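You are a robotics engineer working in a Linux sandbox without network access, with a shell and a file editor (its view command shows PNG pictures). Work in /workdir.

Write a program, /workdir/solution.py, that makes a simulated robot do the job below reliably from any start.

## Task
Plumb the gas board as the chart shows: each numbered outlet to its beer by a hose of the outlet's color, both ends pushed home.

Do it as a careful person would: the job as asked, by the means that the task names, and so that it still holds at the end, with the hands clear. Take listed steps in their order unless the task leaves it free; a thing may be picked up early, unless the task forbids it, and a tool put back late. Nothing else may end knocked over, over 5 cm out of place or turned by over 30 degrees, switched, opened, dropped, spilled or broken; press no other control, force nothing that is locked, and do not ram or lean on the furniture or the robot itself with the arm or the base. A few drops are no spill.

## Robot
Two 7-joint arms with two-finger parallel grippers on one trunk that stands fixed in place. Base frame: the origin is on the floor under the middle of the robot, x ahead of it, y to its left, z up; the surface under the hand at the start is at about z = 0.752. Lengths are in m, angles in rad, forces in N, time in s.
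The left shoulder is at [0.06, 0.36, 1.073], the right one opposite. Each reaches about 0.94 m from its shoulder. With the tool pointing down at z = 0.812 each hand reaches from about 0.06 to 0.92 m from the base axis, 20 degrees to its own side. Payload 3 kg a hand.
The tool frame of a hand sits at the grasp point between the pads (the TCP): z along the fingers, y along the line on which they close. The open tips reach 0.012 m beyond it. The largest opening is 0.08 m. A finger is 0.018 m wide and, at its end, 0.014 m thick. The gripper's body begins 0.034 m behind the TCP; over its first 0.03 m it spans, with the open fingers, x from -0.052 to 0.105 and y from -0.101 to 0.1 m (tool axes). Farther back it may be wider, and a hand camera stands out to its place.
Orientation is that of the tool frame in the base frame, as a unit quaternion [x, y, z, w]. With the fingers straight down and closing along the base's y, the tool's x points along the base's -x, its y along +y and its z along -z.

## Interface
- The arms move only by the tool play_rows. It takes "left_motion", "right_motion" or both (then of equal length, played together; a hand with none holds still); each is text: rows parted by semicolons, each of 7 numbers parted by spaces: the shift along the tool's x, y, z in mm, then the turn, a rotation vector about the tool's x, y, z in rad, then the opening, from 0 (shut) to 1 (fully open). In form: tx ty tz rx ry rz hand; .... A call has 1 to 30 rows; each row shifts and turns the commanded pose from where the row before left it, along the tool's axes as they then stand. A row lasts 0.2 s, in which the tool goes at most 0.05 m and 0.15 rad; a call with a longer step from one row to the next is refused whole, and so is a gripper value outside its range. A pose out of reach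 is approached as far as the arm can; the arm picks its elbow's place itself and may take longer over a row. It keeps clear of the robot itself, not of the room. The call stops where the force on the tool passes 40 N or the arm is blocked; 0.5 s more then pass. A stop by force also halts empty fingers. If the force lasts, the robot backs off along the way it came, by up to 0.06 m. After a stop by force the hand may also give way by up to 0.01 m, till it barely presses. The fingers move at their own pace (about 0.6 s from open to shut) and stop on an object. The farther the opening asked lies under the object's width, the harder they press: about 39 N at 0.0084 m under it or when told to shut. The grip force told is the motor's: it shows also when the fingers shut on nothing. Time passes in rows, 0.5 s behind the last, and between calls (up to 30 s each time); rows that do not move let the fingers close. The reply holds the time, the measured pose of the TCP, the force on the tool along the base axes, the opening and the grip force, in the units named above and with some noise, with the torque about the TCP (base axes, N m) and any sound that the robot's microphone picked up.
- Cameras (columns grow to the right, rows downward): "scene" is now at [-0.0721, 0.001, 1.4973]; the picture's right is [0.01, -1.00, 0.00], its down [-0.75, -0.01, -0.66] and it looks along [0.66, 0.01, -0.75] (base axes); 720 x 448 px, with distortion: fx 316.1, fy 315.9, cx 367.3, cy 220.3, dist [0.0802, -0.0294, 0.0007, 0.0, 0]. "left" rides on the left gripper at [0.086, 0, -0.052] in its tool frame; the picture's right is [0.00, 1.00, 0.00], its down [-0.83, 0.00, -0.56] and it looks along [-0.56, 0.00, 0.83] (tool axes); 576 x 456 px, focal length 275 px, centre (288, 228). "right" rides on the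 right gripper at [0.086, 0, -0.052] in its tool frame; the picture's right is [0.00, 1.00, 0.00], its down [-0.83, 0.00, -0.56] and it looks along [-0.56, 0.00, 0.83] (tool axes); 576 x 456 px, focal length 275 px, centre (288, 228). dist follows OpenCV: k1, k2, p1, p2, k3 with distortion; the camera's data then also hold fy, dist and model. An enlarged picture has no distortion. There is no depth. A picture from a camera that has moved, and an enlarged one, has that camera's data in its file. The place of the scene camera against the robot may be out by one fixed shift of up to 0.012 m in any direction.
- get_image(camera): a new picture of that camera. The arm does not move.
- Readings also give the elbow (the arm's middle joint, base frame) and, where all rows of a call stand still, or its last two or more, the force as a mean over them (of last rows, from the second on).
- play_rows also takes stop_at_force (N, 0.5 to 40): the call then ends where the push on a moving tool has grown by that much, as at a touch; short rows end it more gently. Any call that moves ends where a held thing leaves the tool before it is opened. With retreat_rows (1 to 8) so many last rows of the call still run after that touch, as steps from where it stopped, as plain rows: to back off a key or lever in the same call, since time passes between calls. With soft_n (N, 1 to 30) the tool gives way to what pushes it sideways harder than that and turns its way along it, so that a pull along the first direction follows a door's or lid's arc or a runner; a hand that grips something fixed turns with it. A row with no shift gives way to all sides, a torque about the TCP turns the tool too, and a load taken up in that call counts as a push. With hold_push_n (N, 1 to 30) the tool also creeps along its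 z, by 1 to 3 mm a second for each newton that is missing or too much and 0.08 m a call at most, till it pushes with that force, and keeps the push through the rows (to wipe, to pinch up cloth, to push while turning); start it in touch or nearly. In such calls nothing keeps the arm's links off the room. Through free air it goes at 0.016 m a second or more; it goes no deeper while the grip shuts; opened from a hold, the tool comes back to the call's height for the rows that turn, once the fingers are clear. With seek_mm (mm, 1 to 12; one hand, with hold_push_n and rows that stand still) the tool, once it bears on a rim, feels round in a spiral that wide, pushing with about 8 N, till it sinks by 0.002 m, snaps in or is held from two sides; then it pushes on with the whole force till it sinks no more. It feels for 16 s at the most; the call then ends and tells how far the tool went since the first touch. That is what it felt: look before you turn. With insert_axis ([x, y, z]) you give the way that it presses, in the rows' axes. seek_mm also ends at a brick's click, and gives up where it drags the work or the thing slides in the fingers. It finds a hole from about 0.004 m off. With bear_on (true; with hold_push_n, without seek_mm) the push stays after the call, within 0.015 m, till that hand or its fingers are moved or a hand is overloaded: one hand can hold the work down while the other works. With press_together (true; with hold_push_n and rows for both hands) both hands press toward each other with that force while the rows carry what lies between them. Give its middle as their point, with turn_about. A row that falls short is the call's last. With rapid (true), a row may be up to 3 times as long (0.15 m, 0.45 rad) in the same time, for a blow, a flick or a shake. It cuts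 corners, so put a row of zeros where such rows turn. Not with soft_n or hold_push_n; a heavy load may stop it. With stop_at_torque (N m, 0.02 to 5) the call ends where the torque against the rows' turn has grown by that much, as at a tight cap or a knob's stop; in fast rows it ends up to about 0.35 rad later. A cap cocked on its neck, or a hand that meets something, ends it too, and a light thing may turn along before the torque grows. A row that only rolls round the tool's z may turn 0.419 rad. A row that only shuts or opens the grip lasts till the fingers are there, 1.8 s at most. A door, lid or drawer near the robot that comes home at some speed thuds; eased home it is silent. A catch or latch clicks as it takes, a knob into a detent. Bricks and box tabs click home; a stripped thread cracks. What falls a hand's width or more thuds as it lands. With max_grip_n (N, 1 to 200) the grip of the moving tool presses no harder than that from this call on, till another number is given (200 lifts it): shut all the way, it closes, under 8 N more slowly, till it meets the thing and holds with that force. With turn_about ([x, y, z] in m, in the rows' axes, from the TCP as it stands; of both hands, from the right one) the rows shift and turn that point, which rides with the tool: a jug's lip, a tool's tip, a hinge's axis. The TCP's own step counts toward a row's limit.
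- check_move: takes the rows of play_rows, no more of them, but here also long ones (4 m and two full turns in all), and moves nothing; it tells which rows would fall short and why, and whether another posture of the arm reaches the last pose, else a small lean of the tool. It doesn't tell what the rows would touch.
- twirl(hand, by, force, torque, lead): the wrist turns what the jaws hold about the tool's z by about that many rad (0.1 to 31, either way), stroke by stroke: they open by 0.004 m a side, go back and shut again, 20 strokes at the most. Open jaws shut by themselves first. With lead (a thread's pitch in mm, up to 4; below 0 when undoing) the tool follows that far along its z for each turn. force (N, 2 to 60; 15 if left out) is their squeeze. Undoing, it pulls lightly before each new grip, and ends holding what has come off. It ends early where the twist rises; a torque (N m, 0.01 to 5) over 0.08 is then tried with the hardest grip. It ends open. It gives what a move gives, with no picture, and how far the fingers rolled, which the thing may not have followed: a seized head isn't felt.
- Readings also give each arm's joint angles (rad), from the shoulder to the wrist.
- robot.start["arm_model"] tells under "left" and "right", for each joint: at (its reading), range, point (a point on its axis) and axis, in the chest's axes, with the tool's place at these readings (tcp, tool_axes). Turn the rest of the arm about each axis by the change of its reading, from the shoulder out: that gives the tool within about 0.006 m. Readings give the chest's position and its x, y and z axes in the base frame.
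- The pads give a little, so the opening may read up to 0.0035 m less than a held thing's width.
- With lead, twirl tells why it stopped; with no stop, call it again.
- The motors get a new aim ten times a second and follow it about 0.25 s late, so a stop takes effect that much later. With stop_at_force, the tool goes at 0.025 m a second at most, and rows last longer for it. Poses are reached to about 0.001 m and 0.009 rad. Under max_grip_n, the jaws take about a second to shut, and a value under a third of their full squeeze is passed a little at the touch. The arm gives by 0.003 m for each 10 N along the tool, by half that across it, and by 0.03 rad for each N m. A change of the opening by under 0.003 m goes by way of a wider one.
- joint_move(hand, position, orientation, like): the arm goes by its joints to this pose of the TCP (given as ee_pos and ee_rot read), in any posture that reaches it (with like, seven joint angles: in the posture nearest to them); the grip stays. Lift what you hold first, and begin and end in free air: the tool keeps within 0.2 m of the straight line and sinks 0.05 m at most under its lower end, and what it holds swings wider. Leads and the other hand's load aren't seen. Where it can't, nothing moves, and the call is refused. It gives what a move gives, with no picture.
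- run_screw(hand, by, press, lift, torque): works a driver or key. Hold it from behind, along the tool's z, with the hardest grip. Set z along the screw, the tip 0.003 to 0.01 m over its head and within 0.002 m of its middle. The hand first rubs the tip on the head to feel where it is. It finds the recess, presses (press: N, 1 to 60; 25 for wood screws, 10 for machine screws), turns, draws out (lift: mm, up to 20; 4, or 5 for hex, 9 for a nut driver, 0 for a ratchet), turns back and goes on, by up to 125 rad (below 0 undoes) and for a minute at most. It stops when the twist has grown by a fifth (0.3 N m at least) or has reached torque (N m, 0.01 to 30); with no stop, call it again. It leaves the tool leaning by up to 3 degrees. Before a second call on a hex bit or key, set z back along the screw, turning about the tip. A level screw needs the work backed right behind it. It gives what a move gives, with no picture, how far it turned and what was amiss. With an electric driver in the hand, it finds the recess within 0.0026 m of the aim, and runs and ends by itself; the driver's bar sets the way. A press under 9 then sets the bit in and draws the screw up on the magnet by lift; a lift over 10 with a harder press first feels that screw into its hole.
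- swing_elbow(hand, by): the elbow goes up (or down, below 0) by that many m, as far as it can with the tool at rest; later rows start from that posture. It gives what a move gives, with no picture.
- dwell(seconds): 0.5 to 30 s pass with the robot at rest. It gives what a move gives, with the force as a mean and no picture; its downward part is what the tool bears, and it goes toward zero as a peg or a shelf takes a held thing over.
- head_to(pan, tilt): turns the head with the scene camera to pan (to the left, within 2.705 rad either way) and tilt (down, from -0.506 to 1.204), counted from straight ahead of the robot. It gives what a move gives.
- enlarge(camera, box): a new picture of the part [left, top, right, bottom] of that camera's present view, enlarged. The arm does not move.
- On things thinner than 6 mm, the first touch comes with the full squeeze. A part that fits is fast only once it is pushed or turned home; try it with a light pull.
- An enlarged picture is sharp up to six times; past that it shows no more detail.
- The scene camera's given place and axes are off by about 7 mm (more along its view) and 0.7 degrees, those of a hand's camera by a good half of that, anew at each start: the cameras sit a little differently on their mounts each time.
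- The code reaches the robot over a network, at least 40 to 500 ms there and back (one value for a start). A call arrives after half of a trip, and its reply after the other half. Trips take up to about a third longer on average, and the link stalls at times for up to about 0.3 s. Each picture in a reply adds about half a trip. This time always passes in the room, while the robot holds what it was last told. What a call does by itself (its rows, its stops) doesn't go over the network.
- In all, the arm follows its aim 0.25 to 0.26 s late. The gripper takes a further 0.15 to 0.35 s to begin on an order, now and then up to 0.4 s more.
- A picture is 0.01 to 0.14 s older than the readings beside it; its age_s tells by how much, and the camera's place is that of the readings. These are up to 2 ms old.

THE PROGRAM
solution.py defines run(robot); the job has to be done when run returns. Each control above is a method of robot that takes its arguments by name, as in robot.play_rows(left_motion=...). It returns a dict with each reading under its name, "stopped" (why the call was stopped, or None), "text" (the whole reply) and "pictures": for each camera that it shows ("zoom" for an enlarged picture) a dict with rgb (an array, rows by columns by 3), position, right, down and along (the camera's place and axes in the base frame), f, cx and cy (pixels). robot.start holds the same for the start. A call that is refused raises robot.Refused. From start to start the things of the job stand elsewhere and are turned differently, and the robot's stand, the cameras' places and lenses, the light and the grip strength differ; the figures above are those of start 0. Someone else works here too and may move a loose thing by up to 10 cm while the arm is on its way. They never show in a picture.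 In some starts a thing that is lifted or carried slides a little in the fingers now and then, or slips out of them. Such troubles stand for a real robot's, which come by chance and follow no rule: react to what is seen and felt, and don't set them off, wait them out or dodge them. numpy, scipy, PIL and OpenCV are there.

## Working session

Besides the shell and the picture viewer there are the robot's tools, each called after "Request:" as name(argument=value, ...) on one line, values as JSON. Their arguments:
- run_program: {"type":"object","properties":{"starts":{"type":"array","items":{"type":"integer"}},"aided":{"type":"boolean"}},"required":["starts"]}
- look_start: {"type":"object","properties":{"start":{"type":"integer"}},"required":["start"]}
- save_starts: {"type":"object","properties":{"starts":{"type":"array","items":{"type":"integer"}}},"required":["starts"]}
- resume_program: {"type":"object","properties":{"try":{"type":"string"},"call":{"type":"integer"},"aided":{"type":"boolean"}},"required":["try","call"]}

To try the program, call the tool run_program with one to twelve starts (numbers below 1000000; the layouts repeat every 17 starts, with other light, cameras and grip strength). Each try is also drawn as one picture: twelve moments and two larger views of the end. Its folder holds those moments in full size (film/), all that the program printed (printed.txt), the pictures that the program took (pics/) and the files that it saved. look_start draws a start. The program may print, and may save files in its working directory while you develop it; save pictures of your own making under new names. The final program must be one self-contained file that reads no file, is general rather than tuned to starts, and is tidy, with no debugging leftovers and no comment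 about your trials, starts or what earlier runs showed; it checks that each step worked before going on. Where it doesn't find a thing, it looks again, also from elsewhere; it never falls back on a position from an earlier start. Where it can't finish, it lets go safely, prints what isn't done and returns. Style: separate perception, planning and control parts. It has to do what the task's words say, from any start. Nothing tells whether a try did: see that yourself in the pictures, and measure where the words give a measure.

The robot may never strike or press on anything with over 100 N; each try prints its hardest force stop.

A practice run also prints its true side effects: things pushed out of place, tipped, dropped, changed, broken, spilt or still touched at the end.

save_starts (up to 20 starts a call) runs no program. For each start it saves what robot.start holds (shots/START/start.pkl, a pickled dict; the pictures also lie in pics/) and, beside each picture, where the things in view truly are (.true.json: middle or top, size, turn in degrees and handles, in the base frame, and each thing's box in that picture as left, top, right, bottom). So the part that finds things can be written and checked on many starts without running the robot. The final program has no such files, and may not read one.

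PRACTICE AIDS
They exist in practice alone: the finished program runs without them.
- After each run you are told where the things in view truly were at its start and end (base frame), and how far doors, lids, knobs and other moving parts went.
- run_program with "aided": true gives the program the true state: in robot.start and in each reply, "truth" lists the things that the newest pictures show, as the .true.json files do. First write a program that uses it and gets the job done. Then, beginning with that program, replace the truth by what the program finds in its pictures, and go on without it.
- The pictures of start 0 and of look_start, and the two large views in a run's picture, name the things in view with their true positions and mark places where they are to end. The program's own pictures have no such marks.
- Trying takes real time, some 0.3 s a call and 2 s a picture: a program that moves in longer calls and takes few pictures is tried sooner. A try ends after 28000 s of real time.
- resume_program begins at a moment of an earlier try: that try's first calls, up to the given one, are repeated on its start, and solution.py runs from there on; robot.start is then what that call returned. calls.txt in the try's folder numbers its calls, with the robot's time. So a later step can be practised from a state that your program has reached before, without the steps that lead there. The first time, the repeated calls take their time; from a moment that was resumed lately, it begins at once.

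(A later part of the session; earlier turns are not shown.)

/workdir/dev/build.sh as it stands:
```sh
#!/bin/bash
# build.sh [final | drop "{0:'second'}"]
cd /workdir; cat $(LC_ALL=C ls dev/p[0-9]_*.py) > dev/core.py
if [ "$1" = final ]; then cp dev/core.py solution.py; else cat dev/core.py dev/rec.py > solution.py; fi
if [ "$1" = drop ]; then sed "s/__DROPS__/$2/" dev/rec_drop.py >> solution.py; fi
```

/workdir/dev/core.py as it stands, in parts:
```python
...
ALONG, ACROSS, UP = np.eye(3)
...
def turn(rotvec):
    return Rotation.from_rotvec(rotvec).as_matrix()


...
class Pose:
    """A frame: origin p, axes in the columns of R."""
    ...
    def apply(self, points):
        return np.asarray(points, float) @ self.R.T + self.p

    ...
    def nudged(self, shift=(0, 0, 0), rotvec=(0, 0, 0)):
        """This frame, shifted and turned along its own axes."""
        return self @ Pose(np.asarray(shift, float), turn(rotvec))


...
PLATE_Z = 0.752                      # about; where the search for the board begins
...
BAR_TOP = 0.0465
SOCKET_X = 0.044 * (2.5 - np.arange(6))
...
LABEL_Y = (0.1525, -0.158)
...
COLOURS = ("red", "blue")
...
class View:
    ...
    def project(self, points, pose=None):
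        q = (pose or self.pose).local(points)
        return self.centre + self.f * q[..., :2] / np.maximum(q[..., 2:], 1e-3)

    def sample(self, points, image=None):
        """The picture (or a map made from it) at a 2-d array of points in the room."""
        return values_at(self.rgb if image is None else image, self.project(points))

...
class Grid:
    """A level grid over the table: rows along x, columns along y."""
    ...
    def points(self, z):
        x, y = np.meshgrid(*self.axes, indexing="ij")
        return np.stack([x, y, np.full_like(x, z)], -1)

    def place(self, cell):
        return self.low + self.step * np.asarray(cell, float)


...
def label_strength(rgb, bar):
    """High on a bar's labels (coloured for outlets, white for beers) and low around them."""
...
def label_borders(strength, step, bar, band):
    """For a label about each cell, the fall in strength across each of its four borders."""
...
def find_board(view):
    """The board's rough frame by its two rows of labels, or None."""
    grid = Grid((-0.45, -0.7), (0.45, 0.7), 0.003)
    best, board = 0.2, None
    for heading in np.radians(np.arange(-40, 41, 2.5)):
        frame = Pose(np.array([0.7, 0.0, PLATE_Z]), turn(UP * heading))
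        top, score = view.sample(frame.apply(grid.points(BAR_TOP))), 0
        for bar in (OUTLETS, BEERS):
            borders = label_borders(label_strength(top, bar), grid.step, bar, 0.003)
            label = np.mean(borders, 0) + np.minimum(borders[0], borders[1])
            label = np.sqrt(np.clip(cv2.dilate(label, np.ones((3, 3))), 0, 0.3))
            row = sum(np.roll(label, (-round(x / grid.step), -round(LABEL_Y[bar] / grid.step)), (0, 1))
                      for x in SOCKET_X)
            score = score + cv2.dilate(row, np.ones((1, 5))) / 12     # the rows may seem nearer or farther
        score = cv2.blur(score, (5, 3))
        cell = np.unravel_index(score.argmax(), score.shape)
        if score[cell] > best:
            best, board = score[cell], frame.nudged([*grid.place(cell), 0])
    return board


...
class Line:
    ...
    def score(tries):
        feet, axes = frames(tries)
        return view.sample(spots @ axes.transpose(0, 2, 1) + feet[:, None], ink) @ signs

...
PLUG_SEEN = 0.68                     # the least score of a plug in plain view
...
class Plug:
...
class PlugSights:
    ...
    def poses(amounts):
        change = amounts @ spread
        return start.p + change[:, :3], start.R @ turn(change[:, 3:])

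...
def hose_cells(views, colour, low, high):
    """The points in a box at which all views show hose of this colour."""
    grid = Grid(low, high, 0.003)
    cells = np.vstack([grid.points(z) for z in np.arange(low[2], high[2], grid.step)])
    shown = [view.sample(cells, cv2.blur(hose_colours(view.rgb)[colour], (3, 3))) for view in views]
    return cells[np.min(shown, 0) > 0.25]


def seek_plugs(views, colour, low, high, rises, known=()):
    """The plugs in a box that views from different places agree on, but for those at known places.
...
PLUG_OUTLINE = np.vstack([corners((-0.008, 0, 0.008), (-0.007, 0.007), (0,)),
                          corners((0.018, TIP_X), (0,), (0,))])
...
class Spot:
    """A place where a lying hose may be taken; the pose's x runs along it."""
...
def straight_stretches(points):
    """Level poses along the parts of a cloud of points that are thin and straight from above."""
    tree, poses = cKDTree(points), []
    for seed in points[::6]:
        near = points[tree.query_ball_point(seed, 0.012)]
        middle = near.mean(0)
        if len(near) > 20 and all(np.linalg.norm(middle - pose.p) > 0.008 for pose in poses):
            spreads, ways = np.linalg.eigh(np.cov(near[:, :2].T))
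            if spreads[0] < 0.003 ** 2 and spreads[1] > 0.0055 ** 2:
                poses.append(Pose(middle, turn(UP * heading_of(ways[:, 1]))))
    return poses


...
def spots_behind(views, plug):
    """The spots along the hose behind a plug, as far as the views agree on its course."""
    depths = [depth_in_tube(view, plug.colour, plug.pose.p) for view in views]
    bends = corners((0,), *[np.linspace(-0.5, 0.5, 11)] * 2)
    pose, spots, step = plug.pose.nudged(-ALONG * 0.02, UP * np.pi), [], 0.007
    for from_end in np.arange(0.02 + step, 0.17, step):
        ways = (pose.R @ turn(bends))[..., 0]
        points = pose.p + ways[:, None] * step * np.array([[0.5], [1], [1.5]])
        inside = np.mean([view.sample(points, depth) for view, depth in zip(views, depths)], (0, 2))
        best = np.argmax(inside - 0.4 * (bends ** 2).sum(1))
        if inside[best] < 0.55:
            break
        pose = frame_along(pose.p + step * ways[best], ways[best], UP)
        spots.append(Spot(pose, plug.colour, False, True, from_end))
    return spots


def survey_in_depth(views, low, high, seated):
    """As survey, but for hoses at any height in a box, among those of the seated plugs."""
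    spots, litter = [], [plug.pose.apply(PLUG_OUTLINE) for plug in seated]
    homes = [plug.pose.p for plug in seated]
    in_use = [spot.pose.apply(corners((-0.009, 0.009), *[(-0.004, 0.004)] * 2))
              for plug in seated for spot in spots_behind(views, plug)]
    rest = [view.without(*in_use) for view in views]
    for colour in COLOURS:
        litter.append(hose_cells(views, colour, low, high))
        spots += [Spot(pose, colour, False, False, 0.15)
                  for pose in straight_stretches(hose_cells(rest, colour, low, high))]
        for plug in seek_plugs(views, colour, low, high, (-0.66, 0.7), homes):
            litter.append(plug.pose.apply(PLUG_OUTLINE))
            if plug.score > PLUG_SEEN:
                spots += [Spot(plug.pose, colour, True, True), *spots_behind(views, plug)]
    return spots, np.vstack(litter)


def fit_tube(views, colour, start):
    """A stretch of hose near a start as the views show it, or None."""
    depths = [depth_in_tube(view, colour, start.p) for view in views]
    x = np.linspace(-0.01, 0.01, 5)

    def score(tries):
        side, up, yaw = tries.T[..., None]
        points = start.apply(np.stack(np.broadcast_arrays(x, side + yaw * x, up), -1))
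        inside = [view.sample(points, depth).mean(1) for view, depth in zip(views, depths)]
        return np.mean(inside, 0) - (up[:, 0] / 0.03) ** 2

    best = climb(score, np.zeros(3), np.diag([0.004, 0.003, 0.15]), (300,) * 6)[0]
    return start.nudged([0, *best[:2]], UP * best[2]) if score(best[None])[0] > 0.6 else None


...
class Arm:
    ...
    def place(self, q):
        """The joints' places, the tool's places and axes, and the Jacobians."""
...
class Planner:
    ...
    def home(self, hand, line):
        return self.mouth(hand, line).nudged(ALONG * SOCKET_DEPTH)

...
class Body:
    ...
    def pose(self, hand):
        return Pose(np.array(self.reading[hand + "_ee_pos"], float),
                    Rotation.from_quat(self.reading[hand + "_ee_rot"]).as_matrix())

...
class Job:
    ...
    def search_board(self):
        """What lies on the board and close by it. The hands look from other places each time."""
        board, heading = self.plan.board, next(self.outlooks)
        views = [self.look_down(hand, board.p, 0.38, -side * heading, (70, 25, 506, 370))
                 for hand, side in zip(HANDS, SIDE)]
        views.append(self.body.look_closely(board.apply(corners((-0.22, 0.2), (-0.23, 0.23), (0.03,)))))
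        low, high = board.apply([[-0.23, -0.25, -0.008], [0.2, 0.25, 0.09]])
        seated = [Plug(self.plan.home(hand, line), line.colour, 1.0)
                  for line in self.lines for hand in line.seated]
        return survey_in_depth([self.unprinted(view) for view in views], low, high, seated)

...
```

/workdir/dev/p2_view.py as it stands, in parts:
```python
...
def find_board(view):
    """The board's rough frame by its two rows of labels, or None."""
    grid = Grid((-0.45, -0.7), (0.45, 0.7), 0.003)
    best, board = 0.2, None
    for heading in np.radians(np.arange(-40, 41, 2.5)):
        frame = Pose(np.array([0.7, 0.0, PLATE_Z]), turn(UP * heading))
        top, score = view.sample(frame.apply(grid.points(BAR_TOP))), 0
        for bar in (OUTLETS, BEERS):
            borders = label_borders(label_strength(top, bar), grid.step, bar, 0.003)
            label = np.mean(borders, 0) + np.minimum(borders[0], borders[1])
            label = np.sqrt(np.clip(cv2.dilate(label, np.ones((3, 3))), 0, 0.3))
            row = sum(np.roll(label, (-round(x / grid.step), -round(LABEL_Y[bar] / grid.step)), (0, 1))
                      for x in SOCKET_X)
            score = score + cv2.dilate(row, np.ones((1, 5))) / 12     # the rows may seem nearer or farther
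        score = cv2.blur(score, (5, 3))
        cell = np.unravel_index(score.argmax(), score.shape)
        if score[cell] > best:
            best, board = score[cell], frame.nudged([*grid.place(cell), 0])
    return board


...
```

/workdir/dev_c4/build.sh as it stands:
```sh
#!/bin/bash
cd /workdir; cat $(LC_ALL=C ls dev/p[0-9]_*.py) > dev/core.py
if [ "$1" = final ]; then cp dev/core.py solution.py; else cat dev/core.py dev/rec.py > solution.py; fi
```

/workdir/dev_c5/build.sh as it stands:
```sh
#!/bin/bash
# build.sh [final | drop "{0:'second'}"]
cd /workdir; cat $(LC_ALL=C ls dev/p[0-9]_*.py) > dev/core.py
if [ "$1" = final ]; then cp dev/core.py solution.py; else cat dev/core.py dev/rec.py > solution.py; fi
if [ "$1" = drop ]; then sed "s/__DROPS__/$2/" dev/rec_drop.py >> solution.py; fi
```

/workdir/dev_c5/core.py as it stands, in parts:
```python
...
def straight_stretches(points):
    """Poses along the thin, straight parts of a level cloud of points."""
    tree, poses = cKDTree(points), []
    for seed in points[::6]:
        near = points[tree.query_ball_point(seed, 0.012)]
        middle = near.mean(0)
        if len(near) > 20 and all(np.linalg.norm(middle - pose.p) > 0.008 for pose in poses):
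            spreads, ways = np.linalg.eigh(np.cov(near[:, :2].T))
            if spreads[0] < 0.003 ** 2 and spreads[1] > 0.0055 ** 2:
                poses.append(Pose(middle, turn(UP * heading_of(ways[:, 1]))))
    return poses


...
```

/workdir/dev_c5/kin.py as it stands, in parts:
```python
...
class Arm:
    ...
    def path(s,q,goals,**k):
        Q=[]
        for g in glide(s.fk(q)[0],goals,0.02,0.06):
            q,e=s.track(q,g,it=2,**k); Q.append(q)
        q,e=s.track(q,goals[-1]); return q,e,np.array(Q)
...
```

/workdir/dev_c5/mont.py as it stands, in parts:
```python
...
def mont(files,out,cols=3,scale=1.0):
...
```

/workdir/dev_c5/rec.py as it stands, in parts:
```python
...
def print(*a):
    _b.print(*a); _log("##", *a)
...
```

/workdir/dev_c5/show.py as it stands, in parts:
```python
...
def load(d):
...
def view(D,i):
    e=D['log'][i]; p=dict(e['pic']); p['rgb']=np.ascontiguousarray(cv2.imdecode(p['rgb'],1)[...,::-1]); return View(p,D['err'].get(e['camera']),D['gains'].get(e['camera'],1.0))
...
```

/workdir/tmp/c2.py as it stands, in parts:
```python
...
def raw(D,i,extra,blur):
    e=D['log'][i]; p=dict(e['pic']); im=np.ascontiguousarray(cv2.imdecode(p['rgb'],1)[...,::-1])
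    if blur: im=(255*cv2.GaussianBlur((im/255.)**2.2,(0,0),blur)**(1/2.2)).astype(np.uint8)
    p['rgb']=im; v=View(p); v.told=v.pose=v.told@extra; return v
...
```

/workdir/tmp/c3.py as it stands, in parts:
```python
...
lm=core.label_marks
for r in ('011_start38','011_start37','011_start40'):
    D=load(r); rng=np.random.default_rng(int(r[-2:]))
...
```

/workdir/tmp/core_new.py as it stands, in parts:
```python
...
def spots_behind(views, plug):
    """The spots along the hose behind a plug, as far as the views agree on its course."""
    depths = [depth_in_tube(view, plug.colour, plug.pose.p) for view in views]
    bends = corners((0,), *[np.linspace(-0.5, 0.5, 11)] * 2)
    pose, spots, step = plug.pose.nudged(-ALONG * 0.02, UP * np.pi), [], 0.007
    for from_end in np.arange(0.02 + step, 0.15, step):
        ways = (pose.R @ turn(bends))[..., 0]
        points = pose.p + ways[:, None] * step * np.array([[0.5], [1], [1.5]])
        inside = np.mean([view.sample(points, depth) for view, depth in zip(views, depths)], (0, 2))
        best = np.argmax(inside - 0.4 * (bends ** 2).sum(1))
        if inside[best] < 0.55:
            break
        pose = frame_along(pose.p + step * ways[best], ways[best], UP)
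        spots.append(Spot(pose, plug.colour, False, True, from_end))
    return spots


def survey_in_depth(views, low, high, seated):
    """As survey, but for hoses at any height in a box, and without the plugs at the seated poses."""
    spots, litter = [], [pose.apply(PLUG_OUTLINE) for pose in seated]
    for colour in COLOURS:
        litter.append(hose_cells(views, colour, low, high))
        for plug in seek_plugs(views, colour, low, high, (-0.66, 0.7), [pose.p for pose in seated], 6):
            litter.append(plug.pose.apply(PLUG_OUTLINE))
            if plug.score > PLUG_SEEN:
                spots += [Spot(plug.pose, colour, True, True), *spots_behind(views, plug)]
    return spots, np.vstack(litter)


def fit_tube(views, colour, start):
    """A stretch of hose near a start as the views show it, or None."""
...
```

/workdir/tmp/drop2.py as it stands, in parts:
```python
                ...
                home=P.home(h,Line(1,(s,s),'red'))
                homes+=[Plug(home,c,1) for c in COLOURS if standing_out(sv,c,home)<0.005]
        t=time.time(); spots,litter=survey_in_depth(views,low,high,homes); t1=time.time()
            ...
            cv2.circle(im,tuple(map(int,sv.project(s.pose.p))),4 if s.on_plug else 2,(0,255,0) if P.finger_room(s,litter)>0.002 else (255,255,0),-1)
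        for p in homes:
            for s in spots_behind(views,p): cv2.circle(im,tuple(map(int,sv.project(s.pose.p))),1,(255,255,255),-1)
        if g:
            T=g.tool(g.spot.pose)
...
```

View /workdir/tmp/m.png

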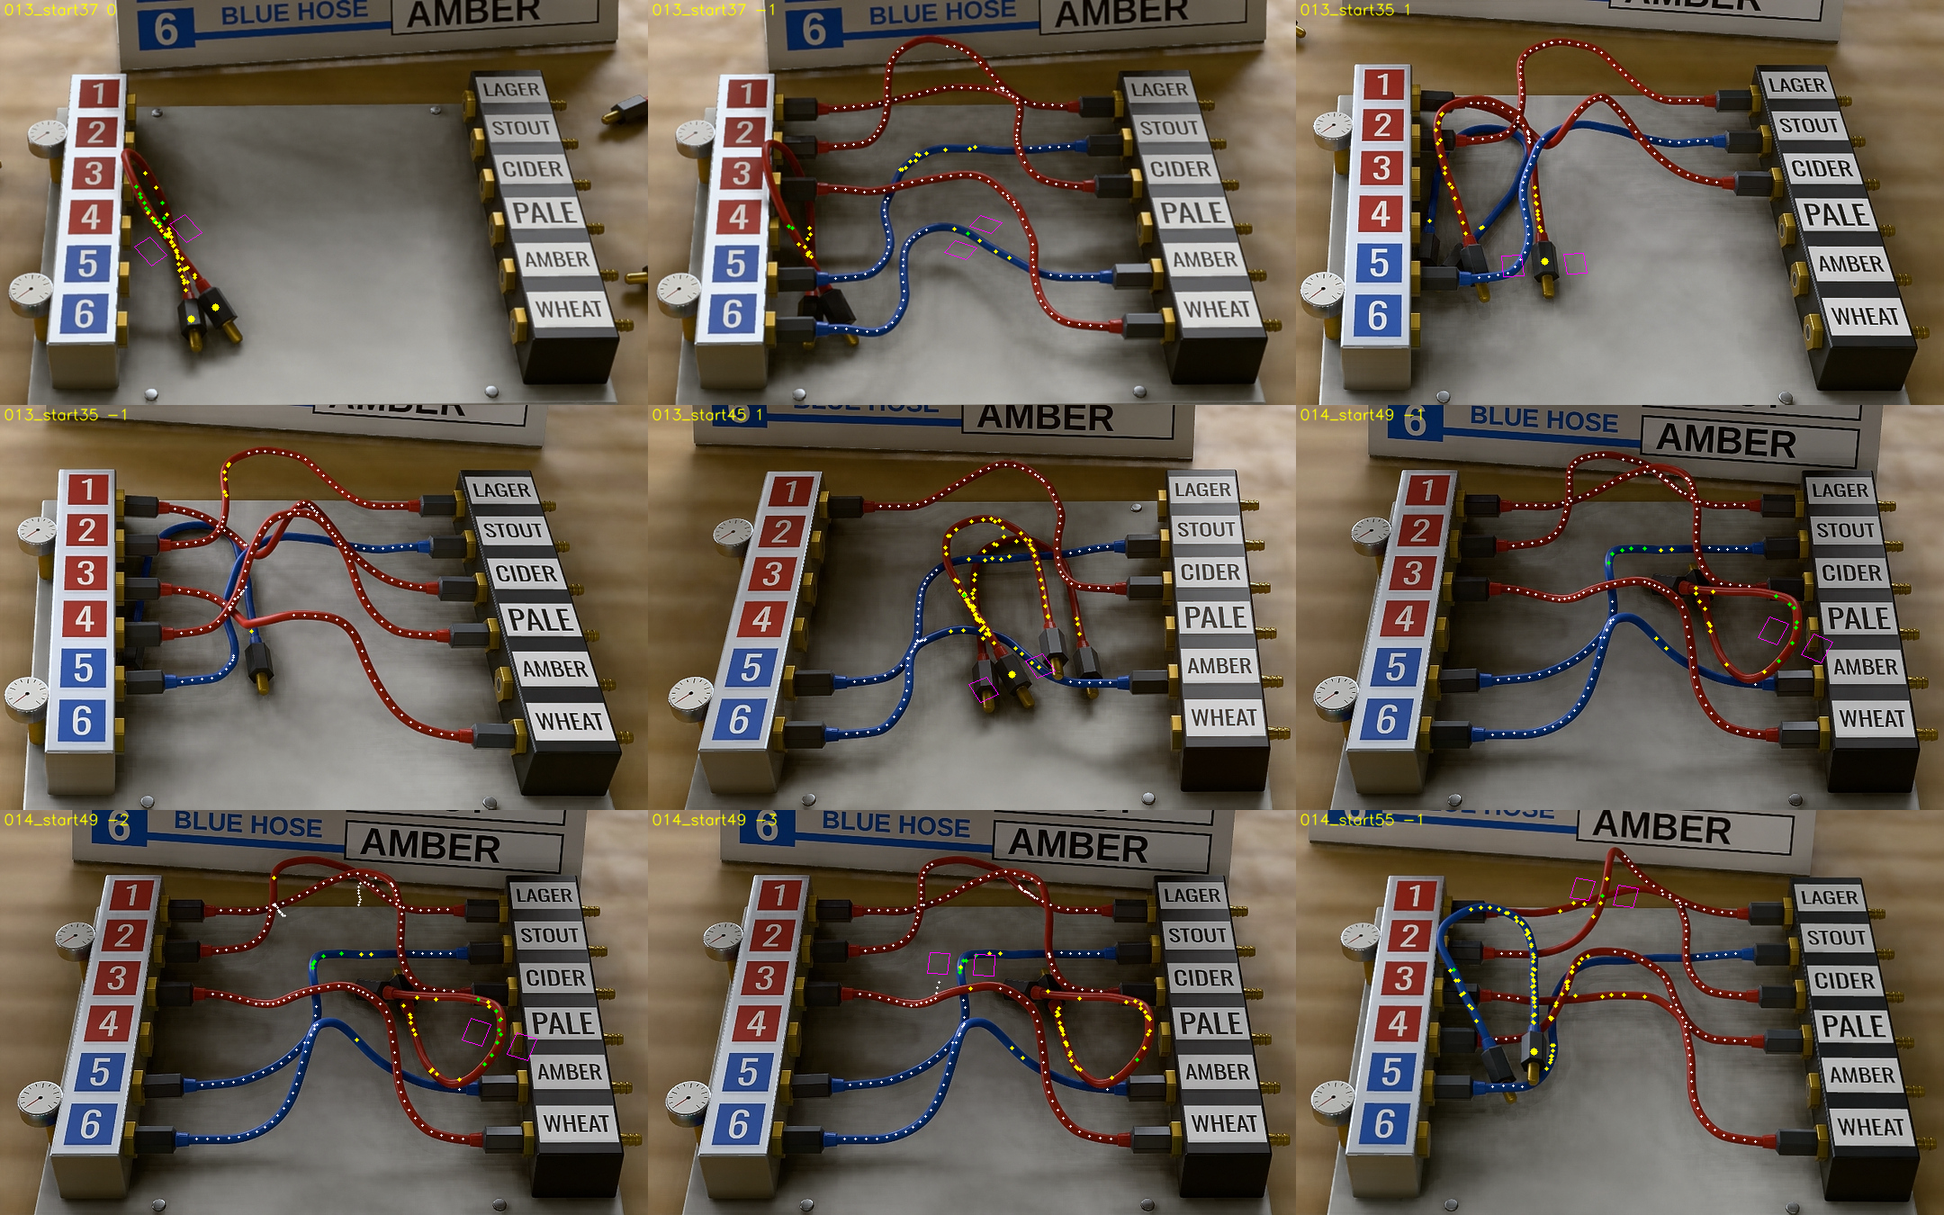

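```bash
cd /workdir; pkill -f c2.py; python3 - <<'E'
def sub(path, old, new):
    s=open(path).read(); assert s.count(old)==1,(path,old,s.count(old)); open(path,'w').write(s.replace(old,new))
P='dev/p4_q_hose.py'
s=open(P).read(); a=s.index('    """As survey, but for'); b=s.index('def fit_tube')
s=s[:a]+'''    """As survey, but for hoses at any height in a box, and without the plugs at the seated poses."""
    spots, litter = [], [pose.apply(PLUG_OUTLINE) for pose in seated]
    for colour in COLOURS:
        litter.append(hose_cells(views, colour, low, high))
        for plug in seek_plugs(views, colour, low, high, (-0.9, 0.7), [pose.p for pose in seated]):
            litter.append(plug.pose.apply(PLUG_OUTLINE))
            if plug.score > PLUG_SEEN - 0.05:
                spots += [Spot(plug.pose, colour, True, True), *spots_behind(views, plug)]
    return spots, np.vstack(litter)


'''+s[b:]
open(P,'w').write(s)
sub(P,'"""Level poses along the parts of a cloud of points that are thin and straight from above."""','"""Poses along the thin, straight parts of a level cloud of points."""')
sub(P,'0.02 + step, 0.17, step','0.02 + step, 0.15, step')
P='dev/p8_job.py'
sub(P,'''        seated = [Plug(self.plan.home(hand, line), line.colour, 1.0)
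                  for line in self.lines for hand in line.seated]
''','''        seated = [self.plan.home(hand, line) for line in self.lines for hand in line.seated]
''')
P='tmp/drop2.py'
sub(P,'homes+=[Plug(home,c,1) for','homes+=[home for')
sub(P,'''        for p in homes:
            for s in spots_behind(views,p): cv2.circle(im,tuple(map(int,sv.project(s.pose.p))),1,(255,255,255),-1)
''','')
E
bash dev/build.sh; cat > tmp/c4.py <<'E'
import sys; sys.argv=[0,12]; sys.path.insert(0,'/workdir/tmp')
from c2 import *
import core,inspect
src=inspect.getsource(core.find_board).replace("        if score[cell] > best:","        if abs(heading)<0.2: print('   ',round(heading,2),round(float(score[cell]),3),np.round(frame.nudged([*grid.place(cell), 0]).p,3))\n        if score[cell] > best:")
exec(src,core.__dict__)
D=load('011_start38'); rng=np.random.default_rng(38); ims=[]
for k in range(1,10):
    ex={c:Pose(rng.normal(0,0.005,3),turn(rng.normal(0,0.009,3))) for c in ('scene','left','right')}
    blur=rng.choice([0,0.7])
v=raw(D,3,ex['left'],blur); core.find_board(v)
g=Grid((0.4,-0.3),(0.85,0.25),0.001); top=v.sample(g.points(0.752+BAR_TOP))
mont([top,*[np.dstack([np.clip(255*label_strength(top,b),0,255).astype(np.uint8)]*3) for b in (0,1)]],'/workdir/tmp/m.png',3,1.0)
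E
python3 tmp/c4.py
```

```text
    -0.17 0.412 [ 0.698 -0.031  0.752]
    -0.13 0.54 [ 0.644 -0.036  0.752]
    -0.09 0.432 [ 0.636 -0.038  0.752]
    -0.04 0.474 [ 0.629 -0.034  0.752]
    0.0 0.509 [ 0.622 -0.037  0.752]
    0.04 0.517 [ 0.617 -0.035  0.752]
    0.09 0.471 [ 0.631 -0.04   0.752]
    0.13 0.456 [ 0.6   -0.041  0.752]
    0.17 0.513 [ 0.642 -0.036  0.752]
```

View /workdir/tmp/m.png

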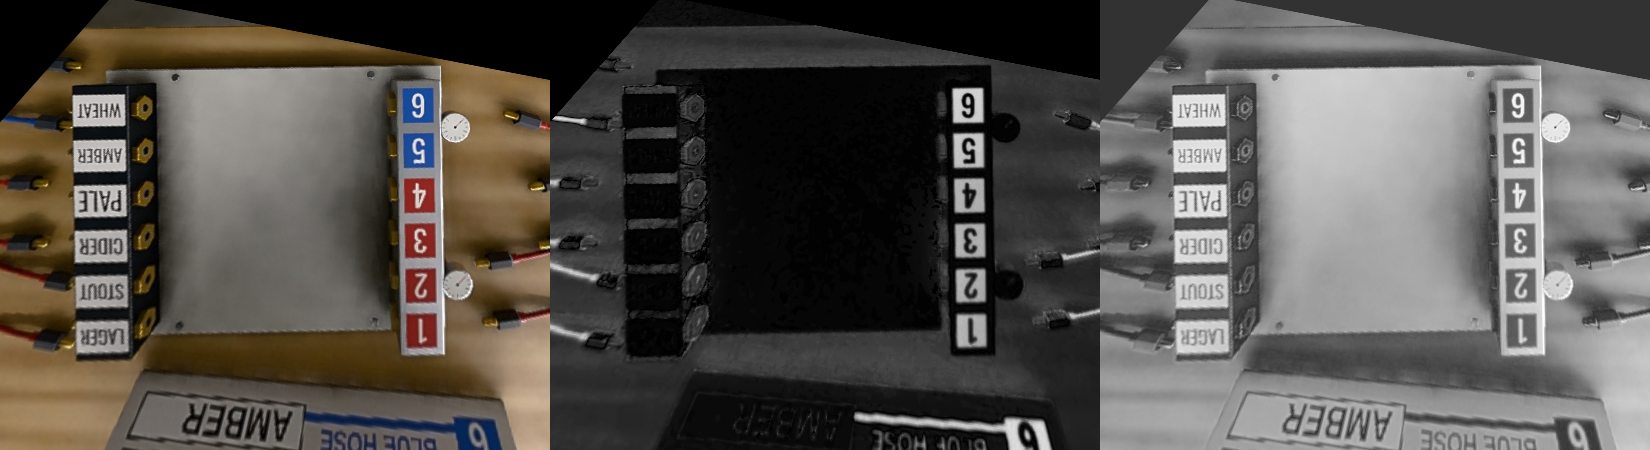

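```bash
cd /workdir; sed -i 's/np.radians(np.arange(-40, 41, 2.5))/np.radians(np.arange(-32, 33))/; s/cv2.dilate(row, np.ones((1, 5))) \/ 12     # the rows may seem nearer or farther/cv2.dilate(row, np.ones((3, 5))) \/ 12     # the camera may be a little off/' dev/p2_view.py; bash dev/build.sh; python3 tmp/c4.py; (OMP_NUM_THREADS=1 python3 tmp/c2.py 12 > tmp/c2.out 2>&1 &) ; sleep 560; cat tmp/c2.out
```

```text
    -0.19 0.436 [ 0.587 -0.031  0.752]
    -0.17 0.459 [ 0.646 -0.031  0.752]
    -0.16 0.526 [ 0.643 -0.032  0.752]
    -0.14 0.54 [ 0.645 -0.027  0.752]
    -0.12 0.541 [ 0.642 -0.03   0.752]
    -0.1 0.541 [ 0.643 -0.025  0.752]
    -0.09 0.513 [ 0.642 -0.041  0.752]
    -0.07 0.489 [ 0.61  -0.037  0.752]
    -0.05 0.503 [ 0.608 -0.038  0.752]
    -0.03 0.506 [ 0.606 -0.034  0.752]
    -0.02 0.521 [ 0.624 -0.033  0.752]
    0.0 0.548 [ 0.622 -0.04   0.752]
    0.02 0.548 [ 0.62  -0.056  0.752]
    0.03 0.548 [ 0.617 -0.037  0.752]
    0.05 0.541 [ 0.618 -0.032  0.752]
    0.07 0.517 [ 0.612 -0.034  0.752]
    0.09 0.489 [ 0.612 -0.03   0.752]
    0.1 0.496 [ 0.607 -0.038  0.752]
    0.12 0.498 [ 0.6   -0.044  0.752]
    0.14 0.53 [ 0.642 -0.042  0.752]
    0.16 0.53 [ 0.643 -0.04   0.752]
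    0.17 0.527 [ 0.643 -0.039  0.752]
    0.19 0.514 [ 0.598 -0.039  0.752]
011_start34 [-0.1 -0.5 -0.5] [12, 25, 35] mount [[-1.5, -0.8, 2.2], [1.2, -3.7, -10.0]] vs old [0.3, 1.8, 0.1]
     blur 0.0 dev 1.7 [12, 25, 35]
011_start35 [-0.3 -0.4 -0.3] [12, 35, 33] mount [[2.1, -0.6, -9.8], [0.9, -2.8, 1.0]] vs old [0.1, 0.1, 0.0]
011_start37 [-0.1 -0.4 -0.6] [12, 36, 35] mount [[5.3, -3.0, -1.0], [-3.4, -0.8, 3.9]] vs old [0.0, 0.1, 0.0]
011_start38 [-0.   0.  -0.2] [12, 29, 29] mount [[-3.0, -7.5, 1.7], [1.5, -0.8, 3.5]] vs old [0.0, 0.0, 0.0]
011_start39 [-0.2 -0.3  0.1] [12, 37, 30] mount [[-0.4, -0.1, 1.5], [-1.4, -0.6, -1.6]] vs old [0.1, 0.1, 0.3]
011_start40 [ 0.  -0.4 -0.2] [12, 30, 35] mount [[-1.0, -2.9, -0.2], [-1.1, 0.1, 2.0]] vs old [0.1, 0.1, 0.2]
011_start41 [-0.  -1.5 -0.5] [12, 32, 28] mount [[0.6, 2.7, -1.0], [0.1, 0.2, -3.3]] vs old [0.1, 0.1, 0.1]
011_start43 [-0.1 -0.9 -0.2] [12, 35, 32] mount [[4.2, 2.0, -4.0], [-1.4, 0.1, 0.5]] vs old [0.0, 0.0, 0.0]
011_start44 [ 0.4 -0.4 -0.4] [12, 33, 28] mount [[5.9, -1.7, 3.4], [7.0, 1.1, -2.6]] vs old [0.1, 0.1, 0.1]
011_start45 [-0.6 -0.4 -0.1] [12, 38, 32] mount [[3.1, -2.2, -2.8], [2.3, -1.5, -2.5]] vs old [0.0, 0.1, 0.0]
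```

```bash
cd /workdir; pkill -f c2.py; cat > tmp/c5.py <<'E'
import sys; sys.argv=[0,12]; sys.path.insert(0,'/workdir/tmp')
from c2 import *
VAR={'cur':(lambda l:np.sqrt(np.clip(l,0,0.3)),0),'sqrt':(lambda l:np.sqrt(np.clip(l,0,None)),0),'lin':(lambda l:np.clip(l,0,None),0),'sqrt+min':(lambda l:np.sqrt(np.clip(l,0,None)),0.5),'lin+min':(lambda l:np.clip(l,0,None),0.5)}
def margins(view,truth):
    grid = Grid((-0.45, -0.7), (0.45, 0.7), 0.003); res={k:[0,0,None] for k in VAR}
    for heading in np.radians(np.arange(-12,13,1.0)):
        frame = Pose(np.array([0.7, 0.0, PLATE_Z]), turn(UP * heading)); P=frame.apply(grid.points(BAR_TOP))
        top=view.sample(P); L=[]
        for bar in (0,1):
            b = label_borders(label_strength(top, bar), grid.step, bar, 0.003)
            L.append(cv2.dilate(np.mean(b, 0) + np.minimum(b[0], b[1]),np.ones((3,3))))
        d=np.linalg.norm(P[...,:2]-truth[:2],axis=-1)
        for k,(f,w) in VAR.items():
            score=0
            for bar in (0,1):
                l=f(L[bar]); six=np.array([np.roll(l, (-round(x / grid.step), -round(LABEL_Y[bar] / grid.step)), (0, 1)) for x in SOCKET_X])
                score=score+cv2.dilate((1-w)*six.mean(0)+w*six.min(0),np.ones((1,3)))/2
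            score=cv2.blur(score,(3,3)); good=(d<0.035)&(abs(heading)<0.07)
            if good.any(): res[k][0]=max(res[k][0],score[good].max())
            res[k][1]=max(res[k][1],score[(d>0.045)|(abs(heading)>0.11)].max())
    return [(v[0],v[1]) for v in res.values()]
def one(r):
    D=load(r); rng=np.random.default_rng(int(r[-2:])); out=[]
    truth=D['board'].p if D['board'] is not None else np.array([0.61,-0.03,0.752])
    for i in (1,3,7):
        for k in range(2):
            out.append(margins(raw(D,i,Pose(rng.normal(0,0.005,3),turn(rng.normal(0,0.009,3))),0.7*k),truth))
    return out
if __name__=='__main__':
    rs=[d.split('/')[-1] for d in sorted(glob.glob('runs/011_*')+glob.glob('runs/014_*'))]
    with Pool(2) as p: A=np.array(p.map(one,rs))
    for n,k in enumerate(VAR):
        for name,a in (('scene',A[:,:2,n]),('hand',A[:,2:,n])):
            ratio=(a[...,1]/a[...,0]).ravel(); print(k,name,'true min',a[...,0].min().round(2),'false/true',np.sort(ratio)[-4:].round(2),np.median(ratio).round(2))
E
OMP_NUM_THREADS=1 timeout 570 python3 tmp/c5.py
```

```text
cur scene true min 0.4 false/true [1.1  1.1  1.1  1.13] 0.9
cur hand true min 0.51 false/true [0.98 0.98 0.98 0.99] 0.94
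sqrt scene true min 0.41 false/true [1.1  1.1  1.11 1.12] 0.87
sqrt hand true min 0.68 false/true [0.92 0.93 0.93 0.94] 0.87
lin scene true min 0.19 false/true [1.1  1.11 1.12 1.13] 0.85
lin hand true min 0.48 false/true [0.94 0.95 0.95 0.98] 0.86
sqrt+min scene true min 0.29 false/true [1.46 1.46 1.58 1.61] 0.72
sqrt+min hand true min 0.55 false/true [0.78 0.79 0.8  0.8 ] 0.68
lin+min scene true min 0.13 false/true [1.51 1.52 1.7  1.71] 0.58
lin+min hand true min 0.38 false/true [0.71 0.72 0.81 0.82] 0.57
```

```bash
cd /workdir; python3 - <<'E'
P='dev/p2_view.py'
s=open(P).read(); a=s.index('            label = np.sqrt(np.clip(cv2.dilate'); b=s.index('        cell = np.unravel_index(score.argmax()')
s=s[:a]+'''            label = np.sqrt(np.maximum(cv2.dilate(label, np.ones((3, 3))), 0))
            row = [np.roll(label, (-round(x / grid.step), -round(LABEL_Y[bar] / grid.step)), (0, 1))
                   for x in SOCKET_X]
            score = score + cv2.dilate(np.mean(row, 0) + np.min(row, 0), np.ones((1, 3))) / 4
        score = cv2.blur(score, (3, 3))
'''+s[b:]
open(P,'w').write(s)
E
bash dev/build.sh; sed -n '/^def find_board/,/return board/p' dev/p2_view.py; OMP_NUM_THREADS=1 python3 tmp/c2.py 10 > tmp/c2.out 2>&1; cat tmp/c2.out
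```

```text
def find_board(view):
    """The board's rough frame by its two rows of labels, or None."""
    grid = Grid((-0.45, -0.7), (0.45, 0.7), 0.003)
    best, board = 0.2, None
    for heading in np.radians(np.arange(-32, 33)):
        frame = Pose(np.array([0.7, 0.0, PLATE_Z]), turn(UP * heading))
        top, score = view.sample(frame.apply(grid.points(BAR_TOP))), 0
        for bar in (OUTLETS, BEERS):
            borders = label_borders(label_strength(top, bar), grid.step, bar, 0.003)
            label = np.mean(borders, 0) + np.minimum(borders[0], borders[1])
            label = np.sqrt(np.maximum(cv2.dilate(label, np.ones((3, 3))), 0))
            row = [np.roll(label, (-round(x / grid.step), -round(LABEL_Y[bar] / grid.step)), (0, 1))
                   for x in SOCKET_X]
            score = score + cv2.dilate(np.mean(row, 0) + np.min(row, 0), np.ones((1, 3))) / 4
        score = cv2.blur(score, (3, 3))
        cell = np.unravel_index(score.argmax(), score.shape)
        if score[cell] > best:
            best, board = score[cell], frame.nudged([*grid.place(cell), 0])
    return board
Still running in the background as job /tmp/bash_jobs.1000/f2489e1bab0c (pid 6380).
```

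```bash
cd /workdir; cut -c1-70 tmp/c2.out; awk 'length>100' dev/core.py | wc -l; awk '{ if (length>m) m=length } END {print m}' dev/core.py
```

```text
011_start34 [-0.1 -0.5 -0.5] [12, 25, 35] mount [[-1.5, -0.8, 2.2], [1
011_start35 [-0.3 -0.4 -0.3] [12, 35, 33] mount [[2.1, -0.6, -9.8], [0
011_start37 [-0.1 -0.4 -0.6] [12, 36, 35] mount [[5.3, -3.0, -1.0], [-
011_start38 [-0.   0.  -0.2] [12, 29, 29] mount [[-3.0, -7.5, 1.7], [1
011_start39 [-0.2 -0.3  0.1] [12, 37, 30] mount [[-0.4, -0.1, 1.5], [-
011_start40 [ 0.  -0.4 -0.2] [12, 30, 35] mount [[-1.0, -2.9, -0.2], [
011_start41 [-0.  -1.5 -0.5] [12, 32, 28] mount [[0.6, 2.7, -1.0], [0.
011_start43 [-0.1 -0.9 -0.2] [12, 35, 32] mount [[4.2, 2.0, -4.0], [-1
011_start44 [ 0.4 -0.4 -0.4] [12, 33, 28] mount [[5.9, -1.7, 3.4], [7.
011_start45 [-0.6 -0.4 -0.1] [12, 38, 32] mount [[3.1, -2.2, -2.8], [2
011_start46 [-0.1 -0.9 -0.6] [12, 35, 31] mount [[-1.4, 0.9, 2.5], [1.
     blur 0.7 dev 1.3 [12, 23, 31]
     blur 0.7 dev 1.3 [12, 23, 31]
     blur 0.7 dev 1.3 [12, 23, 31]
     blur 0.7 dev 1.3 [12, 23, 31]
011_start47 [ 0.3 -0.6 -0.2] [12, 37, 34] mount [[-0.5, -0.0, -3.9], [
014_start48 [ 0.1 -0.5 -0.3] [12, 33, 21] mount [[-2.1, 1.7, -3.0], [1
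     blur 0.7 dev 0.6 [12, 23, 18]
     blur 0.7 dev 0.7 [12, 23, 18]
     blur 0.7 dev 0.7 [12, 23, 18]
     blur 0.7 dev 0.5 [12, 23, 19]
     blur 0.7 dev 0.7 [12, 23, 18]
     blur 0.7 dev 0.7 [12, 23, 18]
014_start49 [ 0.1 -0.5 -0.3] [12, 38, 38] mount [[1.3, 4.3, -0.0], [-0
014_start54 [-0.1 -0.7 -0.6] [12, 35, 34] mount [[-2.1, -0.2, -6.8], [
014_start55 [ 0.1 -0.1  0.1] [12, 37, 36] mount [[0.7, 0.8, 2.0], [-2.
47
117
```

```bash
cd /workdir; awk 'length>100 {print FILENAME":"FNR": "$0}' dev/p[0-9]_*.py
```

```text
dev/p2_view.py:184:     paper = np.vstack([Grid([x, LABEL_Y[BEERS]] - half, [x, LABEL_Y[BEERS]] + half, 0.003).points(BAR_TOP)
dev/p2_view.py:213:     x = np.concatenate([rough["left"].p, [heading_of(rough["left"].R[:, 0])], np.zeros(spread.size)])
dev/p3_chart.py:36:     tries = np.array(list(itertools.product(np.arange(0.14, 0.42, 0.008), np.arange(-0.2, 0.2, 0.008),
dev/p3_chart.py:57:     return ndimage.gaussian_filter(cv2.resize(ink, (96, 24), interpolation=cv2.INTER_AREA), (1, 1.2))
dev/p3_chart.py:87:         return [patch(board_view, board.apply([x, LABEL_Y[bar], BAR_TOP]), -board.R[:, 1], board.R[:, 0],
dev/p4_plug.py:71:         stem += [(base + out, shoulder + out) for out in STEM_RADIUS * np.array([self.side, -self.side])]
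dev/p4_plug.py:201:     for view, image in zip(views, maps):         # wood may look like brass, but is wider than a stem
dev/p4_q_hose.py:46:         guesses = guess_plugs(view, floor.shifted(UP * BODY_FLAT), Grid(low, high, 0.002), colour, 10)
dev/p4_q_hose.py:47:         plugs = distinct([fit_plug([view], colour, guess, lying, (0.0007,)) for guess in guesses], 0.6)
dev/p4_q_hose.py:60:                                min([0.15] + [np.linalg.norm(pose.p - plug.pose.p) for plug in ends]))
dev/p4_q_hose.py:90:     """As survey, but for hoses at any height in a box, and without the plugs at the seated poses."""
dev/p4_q_hose.py:126:     plugs = seek_plugs(views, colour, near - [0.13, 0.11, 0.08], near + [0.13, 0.11, 0.12], (-1.45, -0.3))
dev/p5_arm.py:29:         jacobians = np.concatenate([np.cross(axes, p[:, None] - joints), axes], 2).transpose(0, 2, 1)
dev/p5_arm.py:33:         """Move toward a pose by the least joint motion, as the arm does; also how far off it stays."""
dev/p5_arm.py:36:             miss = np.hstack([goal.p - p, Rotation.from_matrix(goal.R @ R.transpose(0, 2, 1)).as_rotvec()])
dev/p6_plan.py:8: PARKED_POSTURE = (-0.2, -0.63, -0.3, 2.7, -0.2, 1.06, -0.37)     # the elbow is out of the head's view
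dev/p6_plan.py:28:     return [looking_at(board.apply([0, side * y, BAR_TOP]), distance + farther, side * heading, pitch, side * roll)
dev/p6_plan.py:51:         tips = abs(tool.R[2]) @ [FINGER_HALF_WIDTH, self.spot.opening / 2 + FINGER_THICKNESS, FINGER_TIP]
dev/p6_plan.py:67:         points = [corners(np.linspace(x0, x1, 17), np.linspace(y0, y1, 21), (z1, z1 - 0.03, z1 - 0.08, z0))]
dev/p6_plan.py:70:             points.append(corners((-FINGER_HALF_WIDTH, FINGER_HALF_WIDTH), np.linspace(-half, half, 7), (z,)))
dev/p6_plan.py:77:         x, y, _ = abs(spot.pose.local(litter[litter[:, 2] > spot.pose.p[2] - 0.018]) + [0.002, 0, 0]).T
dev/p6_plan.py:119:         """A spot's pose put level on the table or the plate, if it is no higher than it may seem there.
dev/p6_plan.py:124:         lowest = (self.board if on_plate else self.table).p[2] + (BODY_FLAT if on_plug else TUBE_RADIUS)
dev/p6_plan.py:134:         """The frame of a plug that is held up for the other hand, and about where the free one hangs."""
dev/p6_plan.py:148:                 *(tool.shifted(-0.16 * way + x * self.board.R[:, 0]) for x in (-0.045, 0.045)), tool]
dev/p6_plan.py:188:         return [entry.nudged(-ALONG * 0.012).shifted(UP * height) for height in (0.185, 0.06, 0.025)]
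dev/p6_plan.py:192:         frame = Pose(first_entry.p, self.board.R).nudged([0, side_of(hand) * 0.2, 0], UP * side_of(hand) * np.pi / 2)
dev/p6_plan.py:193:         return [frame.shifted(UP * height).nudged(rotvec=ACROSS * 0.44) for height in (0.185, 0.12, 0.105)]
dev/p7_ctl.py:9:     rows = [[*(1000 * a.local(b.p)), *turn_between(a, b), opening / 0.08] for a, b in zip(poses, poses[1:])]
dev/p7_ctl.py:42:         return np.array(self.reading.get(hand + "_mean force", self.reading[hand + "_contact_force"]))
dev/p7_ctl.py:48:             picture = self.call("enlarge", camera=camera, box=[int(v) for v in box])["pictures"]["zoom"]
dev/p7_ctl.py:138:         if gap(self.pose(hand), PARKED[hand])[0] > 0.02 or abs(self.posture(hand) - PARKED_POSTURE).max() > 0.4:
dev/p8_job.py:53:             unfit = [hand for hand in hands if not self.plan.can_push(hand, self.line, self.held[hand])]
dev/p8_job.py:90:         for pan, tilt, farther in ((0, 0.75, 0), (0.2, 0.9, 0.05), (-0.2, 0.9, 0.025), (0, 0.6, 0.075)):
dev/p8_job.py:97:                 self.lines = chart and read_chart(view, chart, self.look_at_board(board), board) or []
dev/p8_job.py:118:             pose = looking_at(board.apply([0.06, side * 0.05, BAR_TOP]), 0.36 + farther, -side * 0.2)
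dev/p8_job.py:121:             views[hand] += [body.look_from(hand, pose) for pose in label_outlooks(board, side, farther)]
dev/p8_job.py:176:         return view.without(self.plan.chart.apply(corners(*CHART_PANEL)), self.plan.board.apply(labels))
dev/p8_job.py:179:         """What views of the table's left and right show: spots on hoses, and all that lies there."""
dev/p8_job.py:183:             found.append(survey(self.unprinted(view), self.plan.table, (-0.26, ys[0]), (0.32, ys[1])))
dev/p8_job.py:184:         return [spot for spots, _ in found for spot in spots], np.vstack([litter for _, litter in found])
dev/p8_job.py:188:         return self.spots_on_table([self.body.look_closely(self.plan.table.apply(side)) for side in sides])
dev/p8_job.py:200:         views.append(self.body.look_closely(board.apply(corners((-0.22, 0.2), (-0.23, 0.23), (0.03,)))))
dev/p8_job.py:262:         hold = self.held[holder] if plan.can_push(holder, self.line, self.held[holder]) else IDEAL_HOLD
dev/p8_job.py:264:         body.set_out(holder, [frame @ hold.inverse() for frame in (top, *plan.hovering(entry), entry)])
dev/p8_job.py:268:         onward = plan.waiting(hand, entry) + plan.hovering(plan.entry(hand, self.line, IDEAL_HOLD))[1:]
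dev/p8_job.py:280:             return frame_along(plug.pose.p, plug.pose.R[:, 0], plan.approach(hand)).nudged(-IDEAL_HOLD.p)
```

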